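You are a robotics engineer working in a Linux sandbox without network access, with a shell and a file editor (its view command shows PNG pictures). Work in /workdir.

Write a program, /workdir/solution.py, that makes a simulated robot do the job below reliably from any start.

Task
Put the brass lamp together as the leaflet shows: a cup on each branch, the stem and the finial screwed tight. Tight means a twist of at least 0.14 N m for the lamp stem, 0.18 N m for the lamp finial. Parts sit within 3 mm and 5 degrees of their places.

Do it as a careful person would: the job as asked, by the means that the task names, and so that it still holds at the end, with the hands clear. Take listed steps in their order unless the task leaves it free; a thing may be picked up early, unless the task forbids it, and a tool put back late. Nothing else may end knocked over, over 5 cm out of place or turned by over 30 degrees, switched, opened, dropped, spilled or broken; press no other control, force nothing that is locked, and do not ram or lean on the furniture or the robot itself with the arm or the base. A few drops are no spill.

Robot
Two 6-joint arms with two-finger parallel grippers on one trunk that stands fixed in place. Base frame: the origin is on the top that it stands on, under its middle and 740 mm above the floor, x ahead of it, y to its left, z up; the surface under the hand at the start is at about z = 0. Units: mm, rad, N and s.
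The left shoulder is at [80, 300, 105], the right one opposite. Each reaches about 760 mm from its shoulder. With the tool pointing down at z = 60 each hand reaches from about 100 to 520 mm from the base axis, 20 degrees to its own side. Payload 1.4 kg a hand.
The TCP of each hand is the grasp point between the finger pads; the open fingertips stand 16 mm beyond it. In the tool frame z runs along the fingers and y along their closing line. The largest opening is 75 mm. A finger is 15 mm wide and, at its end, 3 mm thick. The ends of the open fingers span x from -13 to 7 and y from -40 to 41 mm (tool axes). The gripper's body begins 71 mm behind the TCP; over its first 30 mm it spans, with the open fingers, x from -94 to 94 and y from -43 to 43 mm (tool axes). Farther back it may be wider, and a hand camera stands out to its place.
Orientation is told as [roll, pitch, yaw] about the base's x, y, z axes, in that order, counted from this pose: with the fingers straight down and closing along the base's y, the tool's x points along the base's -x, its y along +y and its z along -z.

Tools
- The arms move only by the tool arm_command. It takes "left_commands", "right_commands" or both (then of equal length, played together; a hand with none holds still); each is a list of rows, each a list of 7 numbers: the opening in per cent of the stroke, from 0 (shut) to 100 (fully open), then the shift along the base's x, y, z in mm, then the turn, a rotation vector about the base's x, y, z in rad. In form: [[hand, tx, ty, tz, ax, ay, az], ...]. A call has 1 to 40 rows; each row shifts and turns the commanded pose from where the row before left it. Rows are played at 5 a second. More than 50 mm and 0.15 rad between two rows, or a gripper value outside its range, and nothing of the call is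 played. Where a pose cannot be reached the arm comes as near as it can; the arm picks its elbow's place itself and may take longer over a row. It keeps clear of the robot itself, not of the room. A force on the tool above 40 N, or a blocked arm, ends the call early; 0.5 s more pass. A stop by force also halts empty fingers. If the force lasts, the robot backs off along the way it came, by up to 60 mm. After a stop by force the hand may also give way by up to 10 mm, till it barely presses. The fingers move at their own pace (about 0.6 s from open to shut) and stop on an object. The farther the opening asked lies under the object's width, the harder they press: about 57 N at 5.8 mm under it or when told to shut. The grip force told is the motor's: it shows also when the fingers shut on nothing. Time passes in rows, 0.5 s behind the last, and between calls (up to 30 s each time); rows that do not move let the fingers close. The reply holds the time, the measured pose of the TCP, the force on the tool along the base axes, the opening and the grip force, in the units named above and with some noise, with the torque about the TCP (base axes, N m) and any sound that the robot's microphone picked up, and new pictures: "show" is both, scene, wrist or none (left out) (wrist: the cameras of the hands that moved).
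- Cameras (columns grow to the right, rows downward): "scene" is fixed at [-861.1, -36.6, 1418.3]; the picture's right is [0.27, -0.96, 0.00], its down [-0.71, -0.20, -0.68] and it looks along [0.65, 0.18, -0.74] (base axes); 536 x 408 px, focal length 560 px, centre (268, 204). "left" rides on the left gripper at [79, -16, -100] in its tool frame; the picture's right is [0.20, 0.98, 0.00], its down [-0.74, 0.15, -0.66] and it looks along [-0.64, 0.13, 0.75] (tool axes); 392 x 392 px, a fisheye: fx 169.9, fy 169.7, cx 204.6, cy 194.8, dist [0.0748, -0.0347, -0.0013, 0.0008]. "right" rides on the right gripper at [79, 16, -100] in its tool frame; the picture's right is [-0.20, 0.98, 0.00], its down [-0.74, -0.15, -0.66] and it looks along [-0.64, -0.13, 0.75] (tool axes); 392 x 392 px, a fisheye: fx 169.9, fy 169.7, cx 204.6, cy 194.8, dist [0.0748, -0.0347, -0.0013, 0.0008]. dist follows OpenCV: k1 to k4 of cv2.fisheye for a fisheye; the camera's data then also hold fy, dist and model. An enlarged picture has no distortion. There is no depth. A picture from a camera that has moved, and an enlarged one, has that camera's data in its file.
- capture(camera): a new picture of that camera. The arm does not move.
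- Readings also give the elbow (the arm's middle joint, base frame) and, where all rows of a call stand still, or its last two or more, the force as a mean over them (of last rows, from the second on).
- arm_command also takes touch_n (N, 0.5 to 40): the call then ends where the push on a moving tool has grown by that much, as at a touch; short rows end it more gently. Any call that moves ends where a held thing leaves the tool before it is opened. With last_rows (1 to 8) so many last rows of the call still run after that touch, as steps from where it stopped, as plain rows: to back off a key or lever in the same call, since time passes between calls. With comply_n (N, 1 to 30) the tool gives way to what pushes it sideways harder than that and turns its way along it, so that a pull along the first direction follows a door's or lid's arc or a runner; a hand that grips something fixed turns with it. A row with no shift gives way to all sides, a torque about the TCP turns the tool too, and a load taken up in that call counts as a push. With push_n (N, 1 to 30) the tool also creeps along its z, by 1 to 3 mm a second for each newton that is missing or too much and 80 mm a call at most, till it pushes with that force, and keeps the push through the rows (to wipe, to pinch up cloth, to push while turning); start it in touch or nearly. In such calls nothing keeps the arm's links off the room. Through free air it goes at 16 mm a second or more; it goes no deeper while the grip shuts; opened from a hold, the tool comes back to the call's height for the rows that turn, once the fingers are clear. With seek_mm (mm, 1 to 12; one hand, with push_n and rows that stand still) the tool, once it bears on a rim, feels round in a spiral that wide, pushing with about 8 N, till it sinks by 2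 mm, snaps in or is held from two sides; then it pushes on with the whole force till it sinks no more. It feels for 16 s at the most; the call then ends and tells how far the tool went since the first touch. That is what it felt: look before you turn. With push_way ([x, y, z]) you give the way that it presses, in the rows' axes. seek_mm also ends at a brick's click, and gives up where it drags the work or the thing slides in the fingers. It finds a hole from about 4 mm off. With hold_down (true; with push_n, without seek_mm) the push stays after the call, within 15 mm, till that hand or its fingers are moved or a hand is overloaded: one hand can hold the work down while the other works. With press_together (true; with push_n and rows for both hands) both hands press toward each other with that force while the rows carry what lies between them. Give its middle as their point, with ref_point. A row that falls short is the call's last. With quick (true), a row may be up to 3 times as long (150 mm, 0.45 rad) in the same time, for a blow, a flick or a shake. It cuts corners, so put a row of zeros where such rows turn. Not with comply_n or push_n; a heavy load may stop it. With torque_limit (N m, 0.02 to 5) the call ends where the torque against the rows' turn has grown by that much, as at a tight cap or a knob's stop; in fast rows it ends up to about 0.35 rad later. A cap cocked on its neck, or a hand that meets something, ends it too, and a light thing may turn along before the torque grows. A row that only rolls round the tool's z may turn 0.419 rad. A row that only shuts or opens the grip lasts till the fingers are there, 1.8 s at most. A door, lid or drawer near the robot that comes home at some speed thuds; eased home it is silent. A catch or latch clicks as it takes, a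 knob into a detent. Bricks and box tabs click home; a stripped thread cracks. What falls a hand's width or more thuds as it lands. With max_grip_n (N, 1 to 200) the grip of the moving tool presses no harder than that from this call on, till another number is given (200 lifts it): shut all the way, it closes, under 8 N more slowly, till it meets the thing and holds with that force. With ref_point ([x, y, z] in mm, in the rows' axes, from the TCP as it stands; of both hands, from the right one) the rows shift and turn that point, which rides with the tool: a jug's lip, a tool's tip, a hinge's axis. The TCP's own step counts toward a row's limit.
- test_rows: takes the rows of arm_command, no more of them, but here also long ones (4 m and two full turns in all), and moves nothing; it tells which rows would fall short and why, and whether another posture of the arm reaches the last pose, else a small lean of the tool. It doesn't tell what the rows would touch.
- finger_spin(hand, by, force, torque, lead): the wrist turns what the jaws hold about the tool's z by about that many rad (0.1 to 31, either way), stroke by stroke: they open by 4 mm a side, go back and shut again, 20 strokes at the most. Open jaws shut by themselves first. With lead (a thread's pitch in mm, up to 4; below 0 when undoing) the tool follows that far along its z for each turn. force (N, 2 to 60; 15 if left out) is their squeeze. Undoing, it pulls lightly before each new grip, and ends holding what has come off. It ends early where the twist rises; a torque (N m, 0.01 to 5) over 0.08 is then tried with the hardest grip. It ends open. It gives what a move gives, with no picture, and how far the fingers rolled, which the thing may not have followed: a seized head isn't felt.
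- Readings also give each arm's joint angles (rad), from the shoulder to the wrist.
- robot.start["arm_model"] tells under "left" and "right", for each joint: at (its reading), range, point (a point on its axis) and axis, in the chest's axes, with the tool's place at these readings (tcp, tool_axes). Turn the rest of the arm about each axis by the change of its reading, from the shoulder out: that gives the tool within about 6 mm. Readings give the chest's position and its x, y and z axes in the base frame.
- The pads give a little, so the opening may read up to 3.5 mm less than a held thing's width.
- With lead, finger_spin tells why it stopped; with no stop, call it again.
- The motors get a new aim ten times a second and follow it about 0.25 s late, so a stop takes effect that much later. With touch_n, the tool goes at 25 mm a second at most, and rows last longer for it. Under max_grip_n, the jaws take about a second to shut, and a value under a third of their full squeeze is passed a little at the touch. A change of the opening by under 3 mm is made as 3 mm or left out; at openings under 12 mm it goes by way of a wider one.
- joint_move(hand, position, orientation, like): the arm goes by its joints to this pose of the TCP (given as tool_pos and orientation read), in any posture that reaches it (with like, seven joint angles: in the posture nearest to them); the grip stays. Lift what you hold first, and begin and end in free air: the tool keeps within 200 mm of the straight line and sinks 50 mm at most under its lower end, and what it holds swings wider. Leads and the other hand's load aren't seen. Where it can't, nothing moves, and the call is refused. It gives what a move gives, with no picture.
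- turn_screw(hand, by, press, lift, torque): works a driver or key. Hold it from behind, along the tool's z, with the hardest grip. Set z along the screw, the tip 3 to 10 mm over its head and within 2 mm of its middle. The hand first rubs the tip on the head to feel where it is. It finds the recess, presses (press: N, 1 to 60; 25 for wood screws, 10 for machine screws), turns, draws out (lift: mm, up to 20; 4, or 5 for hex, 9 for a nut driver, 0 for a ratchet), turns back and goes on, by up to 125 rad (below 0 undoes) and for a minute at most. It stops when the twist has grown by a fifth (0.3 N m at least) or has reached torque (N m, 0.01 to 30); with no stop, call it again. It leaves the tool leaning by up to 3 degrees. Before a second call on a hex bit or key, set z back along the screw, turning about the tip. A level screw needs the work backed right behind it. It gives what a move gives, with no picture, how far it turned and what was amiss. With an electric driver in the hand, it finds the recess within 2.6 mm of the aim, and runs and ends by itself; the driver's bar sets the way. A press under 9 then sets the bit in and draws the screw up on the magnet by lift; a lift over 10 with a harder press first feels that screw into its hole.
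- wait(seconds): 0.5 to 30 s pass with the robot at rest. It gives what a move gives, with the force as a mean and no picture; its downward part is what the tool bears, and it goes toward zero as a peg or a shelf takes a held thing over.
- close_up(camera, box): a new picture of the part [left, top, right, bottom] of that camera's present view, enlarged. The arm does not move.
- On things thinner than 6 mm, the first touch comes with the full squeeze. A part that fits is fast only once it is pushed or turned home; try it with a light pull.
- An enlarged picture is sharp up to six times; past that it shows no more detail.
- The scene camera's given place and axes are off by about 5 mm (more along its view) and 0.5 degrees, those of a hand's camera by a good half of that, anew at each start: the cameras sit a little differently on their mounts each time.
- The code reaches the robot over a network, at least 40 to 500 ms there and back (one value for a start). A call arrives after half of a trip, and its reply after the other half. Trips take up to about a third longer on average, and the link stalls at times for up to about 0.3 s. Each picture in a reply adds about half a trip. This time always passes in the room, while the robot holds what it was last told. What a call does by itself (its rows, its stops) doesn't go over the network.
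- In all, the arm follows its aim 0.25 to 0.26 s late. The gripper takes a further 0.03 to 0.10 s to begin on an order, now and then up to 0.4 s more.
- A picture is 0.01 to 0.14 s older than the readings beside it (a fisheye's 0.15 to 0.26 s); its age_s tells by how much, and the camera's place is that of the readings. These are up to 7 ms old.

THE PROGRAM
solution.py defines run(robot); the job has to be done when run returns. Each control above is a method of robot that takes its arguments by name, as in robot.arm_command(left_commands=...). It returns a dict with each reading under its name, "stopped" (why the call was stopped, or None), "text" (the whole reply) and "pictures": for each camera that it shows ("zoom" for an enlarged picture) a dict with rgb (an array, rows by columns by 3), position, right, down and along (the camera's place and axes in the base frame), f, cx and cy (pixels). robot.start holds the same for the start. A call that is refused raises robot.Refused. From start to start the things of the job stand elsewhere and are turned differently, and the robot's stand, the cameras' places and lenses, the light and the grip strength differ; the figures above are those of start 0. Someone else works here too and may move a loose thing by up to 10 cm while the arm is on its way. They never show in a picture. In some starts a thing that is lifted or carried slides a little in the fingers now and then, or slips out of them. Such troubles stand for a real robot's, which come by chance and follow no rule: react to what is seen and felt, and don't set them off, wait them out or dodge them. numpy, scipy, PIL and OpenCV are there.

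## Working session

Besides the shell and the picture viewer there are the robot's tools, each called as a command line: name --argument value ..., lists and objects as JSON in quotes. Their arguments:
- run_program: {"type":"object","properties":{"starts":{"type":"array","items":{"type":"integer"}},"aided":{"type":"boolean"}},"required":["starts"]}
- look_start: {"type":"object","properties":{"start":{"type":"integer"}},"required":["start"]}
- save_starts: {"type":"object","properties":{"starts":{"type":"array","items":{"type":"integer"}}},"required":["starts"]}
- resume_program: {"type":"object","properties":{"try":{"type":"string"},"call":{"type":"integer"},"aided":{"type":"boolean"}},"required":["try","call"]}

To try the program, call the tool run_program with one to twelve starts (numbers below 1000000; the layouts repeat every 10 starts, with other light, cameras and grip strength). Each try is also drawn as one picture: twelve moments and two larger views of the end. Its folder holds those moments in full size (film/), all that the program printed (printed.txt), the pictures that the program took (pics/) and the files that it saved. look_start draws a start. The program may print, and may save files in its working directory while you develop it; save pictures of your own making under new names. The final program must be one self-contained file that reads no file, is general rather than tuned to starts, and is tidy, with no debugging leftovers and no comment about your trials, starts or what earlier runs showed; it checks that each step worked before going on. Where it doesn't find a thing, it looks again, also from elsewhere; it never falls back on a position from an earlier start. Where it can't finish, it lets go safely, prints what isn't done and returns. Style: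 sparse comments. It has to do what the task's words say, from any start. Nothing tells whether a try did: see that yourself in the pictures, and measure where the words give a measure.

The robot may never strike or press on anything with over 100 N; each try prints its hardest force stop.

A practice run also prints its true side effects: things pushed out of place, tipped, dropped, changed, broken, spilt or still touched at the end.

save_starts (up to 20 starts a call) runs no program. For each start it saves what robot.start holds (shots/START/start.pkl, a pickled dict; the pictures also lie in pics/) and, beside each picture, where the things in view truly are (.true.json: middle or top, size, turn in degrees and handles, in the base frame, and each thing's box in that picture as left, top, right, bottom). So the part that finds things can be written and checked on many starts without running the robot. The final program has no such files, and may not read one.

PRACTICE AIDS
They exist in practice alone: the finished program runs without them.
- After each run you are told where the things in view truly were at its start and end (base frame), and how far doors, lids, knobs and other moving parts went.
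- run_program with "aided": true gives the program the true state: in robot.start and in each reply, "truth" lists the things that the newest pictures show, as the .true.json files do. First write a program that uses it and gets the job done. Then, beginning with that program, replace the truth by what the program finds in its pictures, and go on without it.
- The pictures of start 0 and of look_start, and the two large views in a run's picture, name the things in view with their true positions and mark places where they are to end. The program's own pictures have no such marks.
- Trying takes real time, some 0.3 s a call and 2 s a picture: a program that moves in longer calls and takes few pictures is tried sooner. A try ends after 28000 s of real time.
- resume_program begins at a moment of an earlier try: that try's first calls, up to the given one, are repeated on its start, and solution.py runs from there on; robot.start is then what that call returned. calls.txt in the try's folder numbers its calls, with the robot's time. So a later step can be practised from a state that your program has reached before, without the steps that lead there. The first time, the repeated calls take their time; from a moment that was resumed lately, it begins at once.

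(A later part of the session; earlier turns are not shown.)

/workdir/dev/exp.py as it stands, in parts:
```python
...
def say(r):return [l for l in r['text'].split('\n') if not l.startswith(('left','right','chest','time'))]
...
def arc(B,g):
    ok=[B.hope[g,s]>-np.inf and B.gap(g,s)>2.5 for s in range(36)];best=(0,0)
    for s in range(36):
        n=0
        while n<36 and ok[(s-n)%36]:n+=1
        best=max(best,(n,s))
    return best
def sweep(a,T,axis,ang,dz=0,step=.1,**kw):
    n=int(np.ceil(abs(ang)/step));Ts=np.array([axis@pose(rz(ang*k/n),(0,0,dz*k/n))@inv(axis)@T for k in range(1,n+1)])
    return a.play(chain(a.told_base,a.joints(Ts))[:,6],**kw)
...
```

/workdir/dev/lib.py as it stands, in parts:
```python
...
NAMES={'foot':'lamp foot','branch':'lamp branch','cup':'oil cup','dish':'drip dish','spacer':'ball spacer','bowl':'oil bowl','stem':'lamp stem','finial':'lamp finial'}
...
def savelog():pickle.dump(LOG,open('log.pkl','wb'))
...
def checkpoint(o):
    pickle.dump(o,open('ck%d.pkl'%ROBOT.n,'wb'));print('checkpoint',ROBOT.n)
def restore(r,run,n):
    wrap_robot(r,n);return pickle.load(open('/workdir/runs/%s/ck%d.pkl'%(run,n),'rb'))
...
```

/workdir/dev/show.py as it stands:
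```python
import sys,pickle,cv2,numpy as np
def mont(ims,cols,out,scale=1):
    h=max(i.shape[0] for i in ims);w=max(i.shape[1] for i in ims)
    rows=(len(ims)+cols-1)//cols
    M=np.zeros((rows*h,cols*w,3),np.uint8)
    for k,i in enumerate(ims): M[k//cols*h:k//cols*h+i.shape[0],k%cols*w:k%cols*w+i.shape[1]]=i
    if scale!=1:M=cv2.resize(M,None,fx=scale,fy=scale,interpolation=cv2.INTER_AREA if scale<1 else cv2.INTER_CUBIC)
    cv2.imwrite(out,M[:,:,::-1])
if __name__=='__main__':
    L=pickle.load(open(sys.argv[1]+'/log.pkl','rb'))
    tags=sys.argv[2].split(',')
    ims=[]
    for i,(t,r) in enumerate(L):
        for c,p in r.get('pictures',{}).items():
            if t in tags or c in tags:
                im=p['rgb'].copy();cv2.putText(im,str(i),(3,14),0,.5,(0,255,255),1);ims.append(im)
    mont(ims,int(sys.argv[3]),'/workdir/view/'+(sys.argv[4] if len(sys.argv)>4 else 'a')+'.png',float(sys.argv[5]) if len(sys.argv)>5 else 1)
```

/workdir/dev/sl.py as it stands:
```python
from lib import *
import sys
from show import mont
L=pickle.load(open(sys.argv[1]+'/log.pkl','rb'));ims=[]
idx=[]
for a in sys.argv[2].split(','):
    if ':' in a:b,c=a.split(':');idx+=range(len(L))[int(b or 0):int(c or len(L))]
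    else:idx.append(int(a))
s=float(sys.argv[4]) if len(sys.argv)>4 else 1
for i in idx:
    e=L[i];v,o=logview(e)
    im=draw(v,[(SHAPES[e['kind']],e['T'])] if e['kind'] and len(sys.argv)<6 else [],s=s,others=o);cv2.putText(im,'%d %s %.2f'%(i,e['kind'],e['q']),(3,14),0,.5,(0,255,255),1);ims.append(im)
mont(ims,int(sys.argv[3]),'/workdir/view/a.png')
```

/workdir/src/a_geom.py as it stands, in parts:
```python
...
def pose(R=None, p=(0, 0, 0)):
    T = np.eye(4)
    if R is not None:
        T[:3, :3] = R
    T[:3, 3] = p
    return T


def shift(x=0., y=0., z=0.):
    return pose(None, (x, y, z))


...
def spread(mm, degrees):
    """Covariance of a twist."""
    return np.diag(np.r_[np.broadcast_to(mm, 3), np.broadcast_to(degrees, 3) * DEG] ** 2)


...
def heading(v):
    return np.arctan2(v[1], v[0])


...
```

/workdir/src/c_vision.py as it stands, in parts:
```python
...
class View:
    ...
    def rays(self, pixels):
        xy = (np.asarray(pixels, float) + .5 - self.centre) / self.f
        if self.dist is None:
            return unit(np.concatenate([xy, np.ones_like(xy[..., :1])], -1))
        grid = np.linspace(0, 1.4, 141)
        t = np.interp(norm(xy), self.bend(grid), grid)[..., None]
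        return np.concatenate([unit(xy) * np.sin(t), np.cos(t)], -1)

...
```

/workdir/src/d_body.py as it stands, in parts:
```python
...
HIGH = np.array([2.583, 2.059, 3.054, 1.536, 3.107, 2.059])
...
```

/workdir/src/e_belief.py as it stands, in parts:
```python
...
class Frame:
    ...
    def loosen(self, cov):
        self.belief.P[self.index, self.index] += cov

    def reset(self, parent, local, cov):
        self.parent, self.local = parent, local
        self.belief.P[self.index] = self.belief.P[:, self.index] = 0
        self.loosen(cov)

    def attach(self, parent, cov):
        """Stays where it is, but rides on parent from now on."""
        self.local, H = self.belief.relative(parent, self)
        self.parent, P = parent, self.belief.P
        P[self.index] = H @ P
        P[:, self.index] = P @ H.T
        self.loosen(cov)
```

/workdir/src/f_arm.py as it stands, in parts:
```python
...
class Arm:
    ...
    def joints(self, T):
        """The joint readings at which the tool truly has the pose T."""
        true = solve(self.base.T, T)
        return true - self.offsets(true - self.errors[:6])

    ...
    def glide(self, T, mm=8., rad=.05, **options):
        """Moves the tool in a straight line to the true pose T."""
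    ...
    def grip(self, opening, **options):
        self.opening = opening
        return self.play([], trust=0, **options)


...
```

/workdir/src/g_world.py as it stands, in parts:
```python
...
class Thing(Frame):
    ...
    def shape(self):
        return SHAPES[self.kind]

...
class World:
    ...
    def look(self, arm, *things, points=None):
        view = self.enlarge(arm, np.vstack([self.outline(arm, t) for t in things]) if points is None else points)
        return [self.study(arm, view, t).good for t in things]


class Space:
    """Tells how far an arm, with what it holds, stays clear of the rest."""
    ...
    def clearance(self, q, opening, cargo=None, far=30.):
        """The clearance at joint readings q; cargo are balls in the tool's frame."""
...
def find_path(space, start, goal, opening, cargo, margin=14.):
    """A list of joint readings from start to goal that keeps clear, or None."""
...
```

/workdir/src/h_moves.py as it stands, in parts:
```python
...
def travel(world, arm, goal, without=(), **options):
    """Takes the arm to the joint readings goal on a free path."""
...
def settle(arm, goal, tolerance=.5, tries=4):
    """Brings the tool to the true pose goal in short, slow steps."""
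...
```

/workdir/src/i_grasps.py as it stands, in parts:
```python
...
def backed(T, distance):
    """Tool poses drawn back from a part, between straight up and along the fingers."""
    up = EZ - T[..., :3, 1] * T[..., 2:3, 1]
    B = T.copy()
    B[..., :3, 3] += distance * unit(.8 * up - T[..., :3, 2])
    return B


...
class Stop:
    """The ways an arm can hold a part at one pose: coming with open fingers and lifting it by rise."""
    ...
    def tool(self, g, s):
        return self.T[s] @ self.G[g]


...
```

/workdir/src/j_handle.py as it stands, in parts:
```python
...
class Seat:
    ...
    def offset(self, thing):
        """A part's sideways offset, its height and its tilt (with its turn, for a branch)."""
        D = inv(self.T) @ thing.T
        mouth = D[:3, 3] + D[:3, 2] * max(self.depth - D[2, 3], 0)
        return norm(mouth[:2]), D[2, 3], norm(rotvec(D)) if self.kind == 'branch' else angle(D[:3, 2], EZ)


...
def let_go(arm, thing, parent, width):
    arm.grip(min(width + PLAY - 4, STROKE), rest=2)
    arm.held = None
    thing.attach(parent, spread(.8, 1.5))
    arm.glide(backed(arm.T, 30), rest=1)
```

```bash
cd /workdir; tail -n +18 runs/010_start8/printed.txt | cut -c1-230 | head -50
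```

```text
lowered 2 None [0.82 2.36 0.  ] [ 3.1 -1.1  0.4] [ 0.01  0.07 -0.02]
lowered -1.5 None [ 0.37 -0.02  0.  ] [ 2.9 -0.7  4.9] [0.   0.09 0.  ]
[]
final [ 1.03 -0.03  0.02]
== cup [140. -12.  16.] 26.954945521910005 0.49715733528137207
q [-1.38  0.08  2.1   0.53  1.56  0.01] [-0.26  0.31  1.32  1.1   1.6   0.11] G [10.75  0.   30.78] [ 0.31 -0.06 -0.95]
gripped cup 42.9 50.2
in hand [-0.43 -0.8   0.82  0.31  0.25  0.  ] 42.9 [ 0.8 -0.6 -1.2]
lined up (np.float64(0.6802653831555346), np.float64(13.788131625083906), np.float64(0.004596348783083561))
lowered 6.1 None [0.87 5.85 0.01] [ 3.1 -1.   0.3] [0.03 0.04 0.04]
lowered 2 None [1.11 1.83 0.01] [ 2.9 -0.8  1.3] [-0.03  0.02 -0.03]
lowered -1.5 None [ 1.04 -0.61  0.  ] [ 2.6 -0.2  2. ] [ 0.    0.11 -0.02]
[]
final [ 0.71 -0.48  0.  ]
== cup [ 197. -104.   16.] 26.78560585325186 0.36966824531555176
q [-1.29  0.44  1.62  0.64  1.59  0.1 ] [-0.04 -0.48  2.06  1.12  1.58  0.07] G [10.75  0.   30.78] [ 0.36 -0.02 -0.93]
 [57] left sees cup q0.73 n251 s6.2 BAD [ 0.8 -1.5 -0.9] [ 0.1  0.  -0. ]
gripped cup 43.3 49.7
in hand [ 0.24 -0.99 -0.07  0.05 -0.05 -0.  ] 43.3 [-0.4 -0.5 -2.6]
 [61] scene sees cup q0.64 n170 s4.4  [2.3 5.  1.5] [-0.1  0.3 -0. ]
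lined up (np.float64(0.31250152904183426), np.float64(14.89168049960972), np.float64(0.0027048715128350246))
lowered 6.1 None [0.31 7.68 0.  ] [1.3 0.  0.8] [0.05 0.04 0.04]
lowered 2 None [0.35 3.74 0.  ] [ 0.3 -0.9  0.9] [-0.04  0.02  0.05]
lowered -1.5 None [0.3  0.07 0.  ] [ 0.8 -0.4  0.9] [0.   0.01 0.  ]
[]
final [ 0.29 -0.11  0.01]
checkpoint 137
stem 14.474295638921776 2 [-42.3    0.    16.99] [ 9.38  0.   44.61] [ 0.75  0.63 -0.17] [ 0.11  0.18 -0.98]
gripped stem 28.5 50.2
in hand [ 1.5  -0.75  0.15  0.11 -0.21 -0.  ] 28.5 [ 0.2 -0.2 -3.5]
 [75] left sees foot q0.63 n195 s5.5  [ 2.6 -2.4  1.8] [0.2 0.  0.5]
 [76] scene sees stem q0.72 n312 s5.0  [ 0.4 -0.8 -2. ] [0.3 1.6 0.2]
lined up (np.float64(0.7206379372379607), np.float64(12.088100622873952), np.float64(0.004224630288009616))
checkpoint 162
9 [0.04 9.29 0.  ] [-0.52 -0.69 -3.49] [0.01 0.12 0.05] []
7 [0.45 7.98 0.  ] [-0.04 -0.43 -2.3 ] [-0.01  0.09  0.05] []
5 [0.27 5.85 0.01] [-0.3  -0.19 -1.81] [-0.03  0.09  0.03] []
3 [0.59 3.13 0.  ] [-0.07  2.94 -3.64] [0.04 0.07 0.01] []
1 [0.38 3.13 0.  ] [-0.18 -0.46 -0.16] [-0.17  0.25  0.08] []
stroke 0 None [ 1.67 16.5   0.34] [-5.06 -7.09  3.84] [-1.29 -0.58  0.04] 29.3 []
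Traceback (most recent call last):
  File "solution.py", line 5, in run
    try:job(wrap_robot(robot))
        ~~~^^^^^^^^^^^^^^^^^^^
  File "solution.py", line 25, in job
    sweep(a,T1,s.T,-turned,step=.14,rest=1)
```

```bash
cd /workdir/dev; python -c "
from exp import *
w,s,t,T,width,span=restore(None,'010_start8',162);a=w.arms['left'];print(a.q,span,a.joints(T),a.joints(s.T@pose(rz(-span))@inv(s.T)@T))
"; ls ../runs/010_start8/film; python -c "
import cv2;im=cv2.imread('../runs/010_start8/film.png');print(im.shape);h=im.shape[0];cv2.imwrite('../view/a.png',im[int(h*.55):])"
```

```text
[-1.    0.2   2.24  1.22  2.95 -0.92] 0.17453292519943295 [-1.    0.22  2.27  1.17  2.96 -0.93] [-1.   -0.15  2.61  0.32  2.99 -1.82]
00_0s.png
01_23s.png
02_40s.png
03_60s.png
04_77s.png
05_94s.png
06_106s.png
07_130s.png
08_153s.png
09_183s.png
10_204s.png
11_239s.png
(1000, 1280, 3)
```

View /workdir/view/a.png

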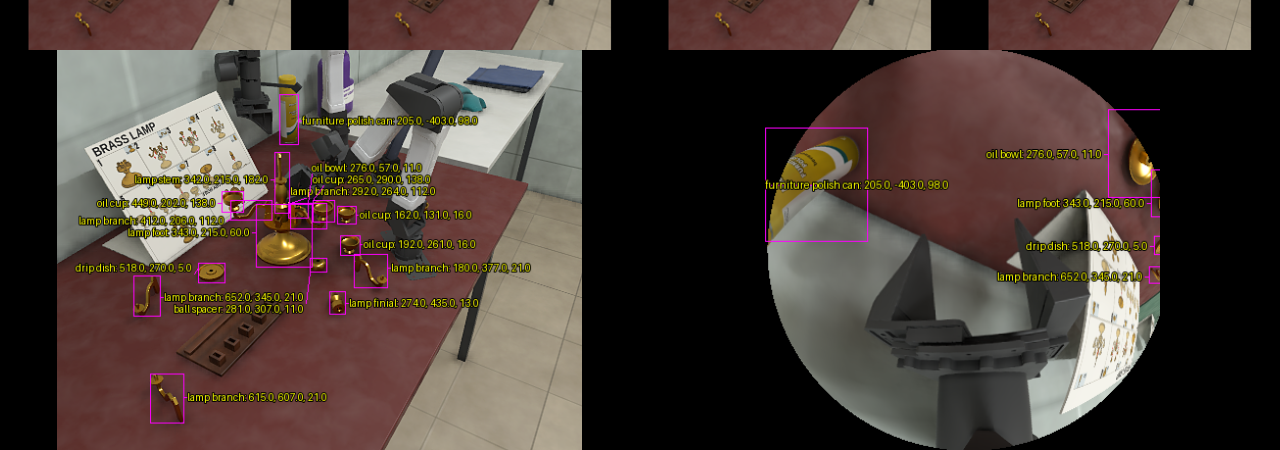

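```bash
cd /workdir
sed -i 's/^LOW = .*/LOW = np.array([-2.583, -1.536, .26, -1.536, .33, -2.059])/; s/^HIGH = .*/HIGH = np.array([2.583, 2.059, 3.054, 1.536, 2.81, 2.059])/' src/d_body.py
cat >> dev/exp.py <<'EOF'
def plan_strokes(w,a,t):
    B=Stop(Space(w,a),t.kind,t.T,2);m=GRASPS[t.kind].merit;hope=m+np.minimum((B.hope>-np.inf).sum(1),14)*.8;c=[]
    for g in np.argsort(-hope):
        if c and hope[g]<=max(c)[0]:break
        n,j=arc(B,g);c.append((m[g]+min(n,14)*.8,g,j,n))
    sc,g,j,n=max(c);print('strokes',sc,n,B.G[g][:3,3],B.tool(g,j)[:3,2],[round(B.gap(g,(j-k)%36),1) for k in range(n)])
    return B.tool(g,j),B.width[g],min(n-1,13)*10*DEG
def tr(w,*names):return [(x['centre'],x['yaw'],x['tilt']) for x in w.robot.capture(camera='scene')['truth'] if x['name'] in names]
def screw(w,a,t,s,limit=.3,n=12):
    T0,width,span=plan_strokes(w,a,t);G=inv(s.T)@T0;a.opening=width+14;foot=w.foot
    travel(w,a,a.joints(backed(T0,30)));w.look(a,t);a.glide(s.T@G,mm=5)
    for k in range(n):
        T0=s.T@G;settle(a,T0,.6,2);a.grip(0,rest=3);t.attach(a,spread(.3,.5));a.held=t;f0=a.force,a.torque
        st=sweep(a,T0,s.T,-span,dz=-1,trust=0,rest=2,torque_limit=limit);print('stroke',k,st,np.round(s.offset(t),2),*f0,a.force,a.torque,a.width,say(a.reply))
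        T1=a.T.copy();a.grip(width+14,rest=2);a.held=None;t.attach(s.host,spread(.8,1))
        turned=heading((inv(s.T)@T1@inv(T0)@s.T)[:3,0])
        sweep(a,T1,s.T,-turned,step=.14,rest=1)
        foot.loosen(spread((1,1,.01),(.01,.01,3)));w.look(a,t);w.look(None,t,foot);print(' seen',round(turned/DEG),np.round(s.offset(t),2),foot.T[:3,3],round(heading(foot.T[:3,0])/DEG,1),tr(w,NAMES[t.kind],'lamp foot'))
        checkpoint((w,s,t,G,width,span))
        if st:break
EOF
cat > solution.py <<'EOF'
import sys
sys.path.insert(0,'/workdir/dev')
from exp import *
def run(robot):
  try:job(robot)
  finally:savelog()
def job(robot):
    w,s,t,T,width,span=restore(robot,'010_start8',162);a=w.arms['left']
    HIGH[4]=3.1
    for h in (7,3):a.glide(shift(0,0,h)@T,mm=1.5,trust=0,rest=2)
    let_go(a,t,w.foot,width);w.look(a,t);w.look(None,t);print(np.round(s.offset(t),2))
    a.glide(backed(a.T,40));HIGH[4]=2.81
    screw(w,a,t,s)
EOF
```

```text
(no output)
```

resume_program --try "010_start8" --call 162 --aided true

```text
start 8: the program crashed; ended at 234 s after 5 calls; force stops 0; side effects: none; picture: runs/011_start8/film.png
truly, at the start (base frame, mm): lamp foot middle [344.0, 216.0, 60.0], turned 137.0 degrees; lamp branch middle [652.0, 345.0, 21.0], turned 66.0 degrees; oil cup middle [192.0, 261.0, 16.0], turned -113.0 degrees; lamp branch middle [373.0, 353.0, 21.0], turned 132.0 degrees; oil cup middle [-34.0, 148.0, 16.0], turned -26.0 degrees; lamp branch middle [449.0, 302.0, 21.0], turned 39.0 degrees; oil cup middle [140.0, -12.0, 16.0], turned 55.0 degrees; lamp branch middle [615.0, 607.0, 21.0], turned -64.0 degrees; oil cup middle [162.0, 131.0, 16.0], turned 170.0 degrees; lamp branch middle [180.0, 377.0, 21.0], turned 114.0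 degrees; oil cup middle [197.0, -104.0, 16.0], turned -78.0 degrees; drip dish middle [518.0, 270.0, 5.0], turned 71.0 degrees; ball spacer middle [281.0, 307.0, 11.0], turned -102.0 degrees; oil bowl middle [276.0, 57.0, 11.0], turned 51.0 degrees; lamp stem middle [386.0, 38.0, 14.0], turned -122.0 degrees; lamp finial middle [274.0, 435.0, 13.0], turned -2.0 degrees
truly, at the end (base frame, mm): lamp foot middle [344.0, 216.0, 60.0], turned 137.0 degrees; lamp branch middle [652.0, 345.0, 21.0], turned 66.0 degrees; oil cup middle [192.0, 261.0, 16.0], turned -113.0 degrees; lamp branch middle [293.0, 264.0, 112.0], turned 137.0 degrees; oil cup middle [-34.0, 148.0, 16.0], turned -26.0 degrees; lamp branch middle [414.0, 208.0, 112.0], turned -7.0 degrees; oil cup middle [451.0, 203.0, 138.0], turned 125.0 degrees; lamp branch middle [615.0, 607.0, 21.0], turned -64.0 degrees; oil cup middle [162.0, 131.0, 16.0], turned 170.0 degrees; lamp branch middle [180.0, 377.0, 21.0], turned 114.0 degrees; oil cup middle [265.0, 289.0, 138.0], turned -8.0 degrees; drip dish middle [518.0, 270.0, 5.0], turned 71.0 degrees; ball spacer middle [281.0, 307.0, 11.0], turned -102.0 degrees; oil bowl middle [276.0, 57.0, 11.0], turned 51.0 degrees; lamp stem middle [344.0, 216.0, 182.0], turned -140.0 degrees; lamp finial middle [274.0, 435.0, 13.0], turned -2.0 degrees
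 [0] left sees stem q0.60 n298 s4.1  [-0.8  1.7 -2.7] [-1.  -1.7 -0. ]
 [1] scene sees stem q0.67 n312 s8.7 BAD [-2.5 -0.9 -5.3] [0.6 2.9 0.2]
[1.42 7.38 0.06]
strokes 15.4 13 [-4.97  0.   54.08] [ 0.62  0.51 -0.59] [np.float64(6.8), np.float64(7.0), np.float64(7.1), np.float64(6.9), np.float64(6.8), np.float64(6.7), np.float64(6.7), np.float64(6.7), np.float64(6.7), np.float64(4.5), np.float64(6.9), np.float64(6.8), np.float64(6.7)]
Traceback (most recent call last):
  File "solution.py", line 5, in run
    try:job(robot)
        ~~~^^^^^^^
  File "solution.py", line 13, in job
    screw(w,a,t,s)
    ~~~~~^^^^^^^^^
  File "/workdir/dev/exp.py", line 66, in screw
    travel(w,a,a.joints(backed(T0,30)));w.look(a,t);a.glide(s.T@G,mm=5)
    ~~~~~~^^^^^^^^^^^^^^^^^^^^^^^^^^^^^
  File "/workdir/src/h_moves.py", line 12, in travel
    raise Trouble('no free path')
lib.Trouble: no free path
```

```bash
cd /workdir/dev; python -c "
from lib import *
L=pickle.load(open('../runs/010_start8/log.pkl','rb'));print([(i,e['side'][0],e['kind'],round(e['q'],2)) for i,e in enumerate(L) if i>40])
L2=pickle.load(open('../runs/011_start8/log.pkl','rb'))
import os;os.makedirs('/tmp/m',exist_ok=True);pickle.dump([e for e in L if e['kind']=='stem']+L2,open('/tmp/m/log.pkl','wb'))
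"; python sl.py /tmp/m 0,1,3,4,5,8,9,-1 4 .95
```

```text
[(41, 'l', 'cup', np.float64(0.75)), (42, 'l', 'cup', np.float64(0.72)), (43, 'l', 'cup', np.float64(0.71)), (44, 'l', 'cup', np.float64(0.69)), (45, 'l', 'branch', np.float64(0.66)), (46, 's', 'cup', np.float64(0.59)), (47, 's', 'branch', np.float64(0.73)), (48, 'l', 'cup', np.float64(0.69)), (49, 'l', 'branch', np.float64(0.68)), (50, 's', 'cup', np.float64(0.6)), (51, 's', 'branch', np.float64(0.72)), (52, 'l', 'cup', np.float64(0.7)), (53, 'l', 'branch', np.float64(0.66)), (54, 'l', 'cup', np.float64(0.71)), (55, 's', 'cup', np.float64(0.63)), (56, 'l', 'cup', np.float64(0.75)), (57, 'l', 'cup', np.float64(0.73)), (58, 'l', 'cup', np.float64(0.71)), (59, 'l', 'cup', np.float64(0.71)), (60, 'l', 'branch', np.float64(0.73)), (61, 's', 'cup', np.float64(0.64)), (62, 's', 'branch', np.float64(0.73)), (63, 'l', 'cup', np.float64(0.71)), (64, 'l', 'branch', np.float64(0.76)), (65, 's', 'cup', np.float64(0.66)), (66, 's', 'branch', np.float64(0.74)), (67, 'l', 'cup', np.float64(0.7)), (68, 'l', 'branch', np.float64(0.74)), (69, 'l', 'cup', np.float64(0.73)), (70, 's', 'cup', np.float64(0.7)), (71, 'l', 'stem', np.float64(0.64)), (72, 'l', 'stem', np.float64(0.72)), (73, 'l', 'stem', np.float64(0.69)), (74, 'l', 'stem', np.float64(0.67)), (75, 'l', 'foot', np.float64(0.63)), (76, 's', 'stem', np.float64(0.72)), (77, 's', 'foot', np.float64(0.67)), (78, 'l', 'stem', np.float64(0.7)), (79, 'l', 'foot', np.float64(0.5)), (80, 's', 'stem', np.float64(0.72)), (81, 's', 'foot', np.float64(0.66)), (82, 'l', 'stem', np.float64(0.72)), (83, 'l', 'foot', np.float64(0.53))]
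```

View /workdir/view/a.png

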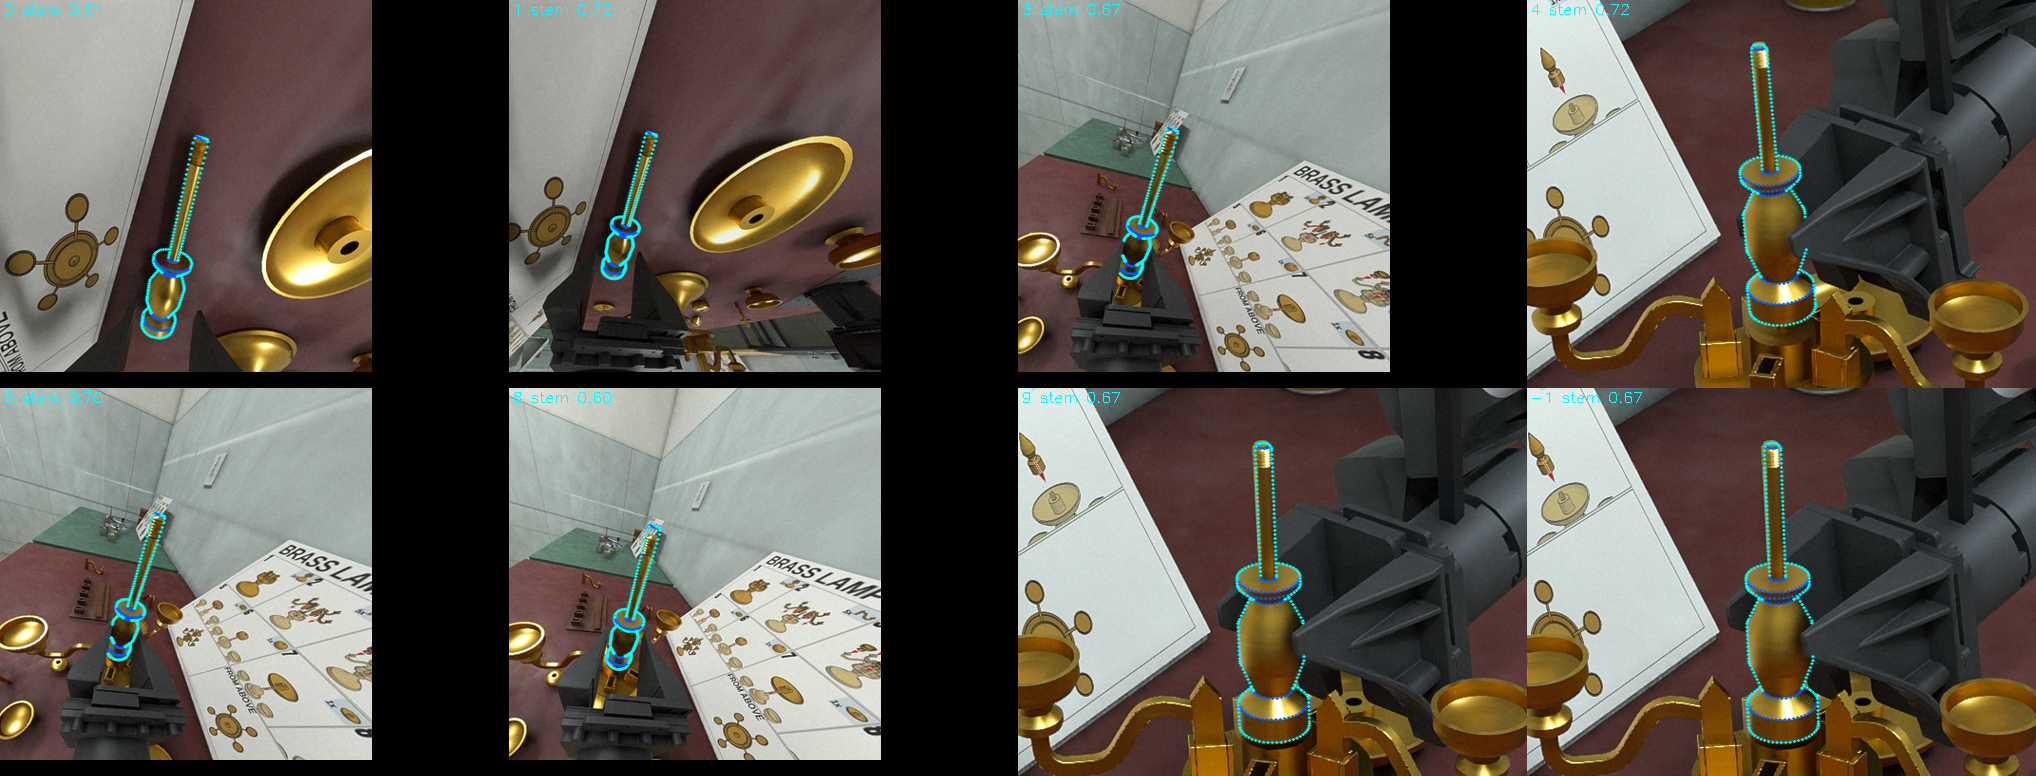

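```bash
cd /workdir/dev; grep -h "hfoot" ../runs/004_start8/printed.txt ../runs/00[23]*/printed.txt | head -5; cat > t.py <<'EOF'
from exp import *
import re
w,s,t,T,width,span=restore(None,'010_start8',162);a=w.arms['left'];v=a.view
for l in open('../runs/004_start8/printed.txt'):
    if l.startswith('hfoot'):
        b=eval(l[6:l.index(']')+1]);f,cx,cy=map(float,l[l.index(')')+1:].split()[:3])
        r=v.rays(np.array([[b[0],b[1]],[b[2],b[1]],[b[0],b[3]],[b[2],b[3]],[(b[0]+b[2])/2,(b[1]+b[3])/2]])-.5);tn=r[:,:2]/r[:,2:]
        print(np.round(b),'zoom',np.array([-cx,-cy,392-cx,392-cy])/f,'corners',tn[:4].min(0),tn[:4].max(0),'mid',tn[4],np.array([196-cx,196-cy])/f,'size',392/f,np.ptp(tn[:4],axis=0))
HIGH[4]=3.1;q=a.joints(backed(shift(0,0,3)@T,70));HIGH[4]=2.81;print(q);a.q=q;a.held=None;t.reset(w.foot,shift(0,0,112.5),spread(1,1))
T0,width,span=plan_strokes(w,a,t);g=a.joints(backed(T0,30));sp=Space(w,a);print(g,sp.clearance(np.array([q,g]),43))
t0=time.time();print(find_path(sp,q,g,43,None),time.time()-t0)
EOF
OMP_NUM_THREADS=1 python t.py
```

```text
hfoot [150.4576457773631, 68.25071578337182, 271.38295522173394, 189.17602522774266] (392, 392, 3) 433.0 173.8 406.0 [ 0.9  -0.12 -0.41] 0.51
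hfoot [146.2417801674328, 86.0580436734798, 266.8544004441466, 206.6706639501936] (392, 392, 3) 468.7 188.9 356.0 [ 0.99 -0.15 -0.08] 0.51
hfoot [153.24819759829444, 24.876250047022907, 291.0714784485178, 162.69953089724623] (392, 392, 3) 265.2 143.7 442.6 [ 0.73 -0.08 -0.68] 0.53
hfoot [150.38797001010408, 58.40716266840755, 277.72642419424585, 185.74561685254932] (392, 392, 3) 387.7 164.3 412.6 [ 0.71 -0.67 -0.23] 0.47
hfoot [148.22921965675295, 58.63498695847129, 276.3875460737779, 186.79331337549627] (392, 392, 3) 387.1 170.3 409.9 [ 0.87  0.43 -0.23] 0.53
[150.  68. 271. 189.] zoom [-0.4  -0.94  0.5  -0.03] corners [-0.39 -0.94] [ 0.49 -0.03] mid [ 0.04 -0.41] [ 0.05 -0.48] size 0.9053117782909931 [0.89 0.9 ]
[146.  86. 267. 207.] zoom [-0.4  -0.76  0.43  0.08] corners [-0.4  -0.76] [0.43 0.07] mid [ 0.01 -0.29] [ 0.02 -0.34] size 0.8363558779603157 [0.84 0.83]
[153.  25. 291. 163.] zoom [-0.54 -1.67  0.94 -0.19] corners [-0.46 -1.67] [ 0.85 -0.2 ] mid [ 0.11 -0.66] [ 0.2  -0.93] size 1.4781297134238311 [1.3  1.47]
[150.  58. 278. 186.] zoom [-0.42 -1.06  0.59 -0.05] corners [-0.41 -1.06] [ 0.57 -0.05] mid [ 0.06 -0.45] [ 0.08 -0.56] size 1.0110910497807584 [0.98 1.01]
[148.  59. 276. 187.] zoom [-0.44 -1.06  0.57 -0.05] corners [-0.42 -1.06] [ 0.56 -0.05] mid [ 0.05 -0.45] [ 0.07 -0.55] size 1.0126582278481011 [0.98 1.01]
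[158.  66. 253. 161.] zoom [-0.36 -0.94  0.37 -0.2 ] corners [-0.34 -0.93] [ 0.35 -0.21] mid [ 0.   -0.51] [ 0.   -0.57] size 0.7351837959489872 [0.69 0.73]
[-1.2   0.28  2.07  1.78  2.8  -0.45]
strokes 16.200000000000003 14 [-4.97  0.   54.08] [ 0.49  0.59 -0.64] [np.float64(6.8), np.float64(6.9), np.float64(6.8), np.float64(6.7), np.float64(6.7), np.float64(6.8), np.float64(6.9), np.float64(7.0), np.float64(7.0), np.float64(6.9), np.float64(4.0), np.float64(6.7), np.float64(6.7), np.float64(6.7)]
[-0.74 -0.03  1.67  1.46  2.46  1.66] [30.    9.98]
[array([-1.2 ,  0.28,  2.07,  1.78,  2.8 , -0.45]), array([-0.88, -0.37,  1.6 ,  1.49,  2.27,  1.6 ]), array([-0.74, -0.03,  1.67,  1.46,  2.46,  1.66])] 0.14385175704956055
```

```bash
cd /workdir; ls; wc -l src/* dev/*.py
```

```text
dev
pics
runs
shots
solution.py
src
start0
view
  254 src/a_geom.py
   52 src/b_parts.py
  169 src/c_vision.py
  101 src/d_body.py
   80 src/e_belief.py
  140 src/f_arm.py
  167 src/g_world.py
   57 src/h_moves.py
  118 src/i_grasps.py
   91 src/j_handle.py
   21 dev/cal0.py
   19 dev/cal1.py
   40 dev/cal2.py
   14 dev/data.py
   37 dev/ex.py
   75 dev/exp.py
   18 dev/geo0.py
   79 dev/geo1.py
   18 dev/grect.py
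   39 dev/kin.py
   20 dev/kin0.py
   71 dev/lib.py
   20 dev/mont.py
   17 dev/ortho.py
   27 dev/plot.py
   34 dev/rect.py
   17 dev/show.py
   13 dev/sl.py
   11 dev/t.py
 1819 total
```

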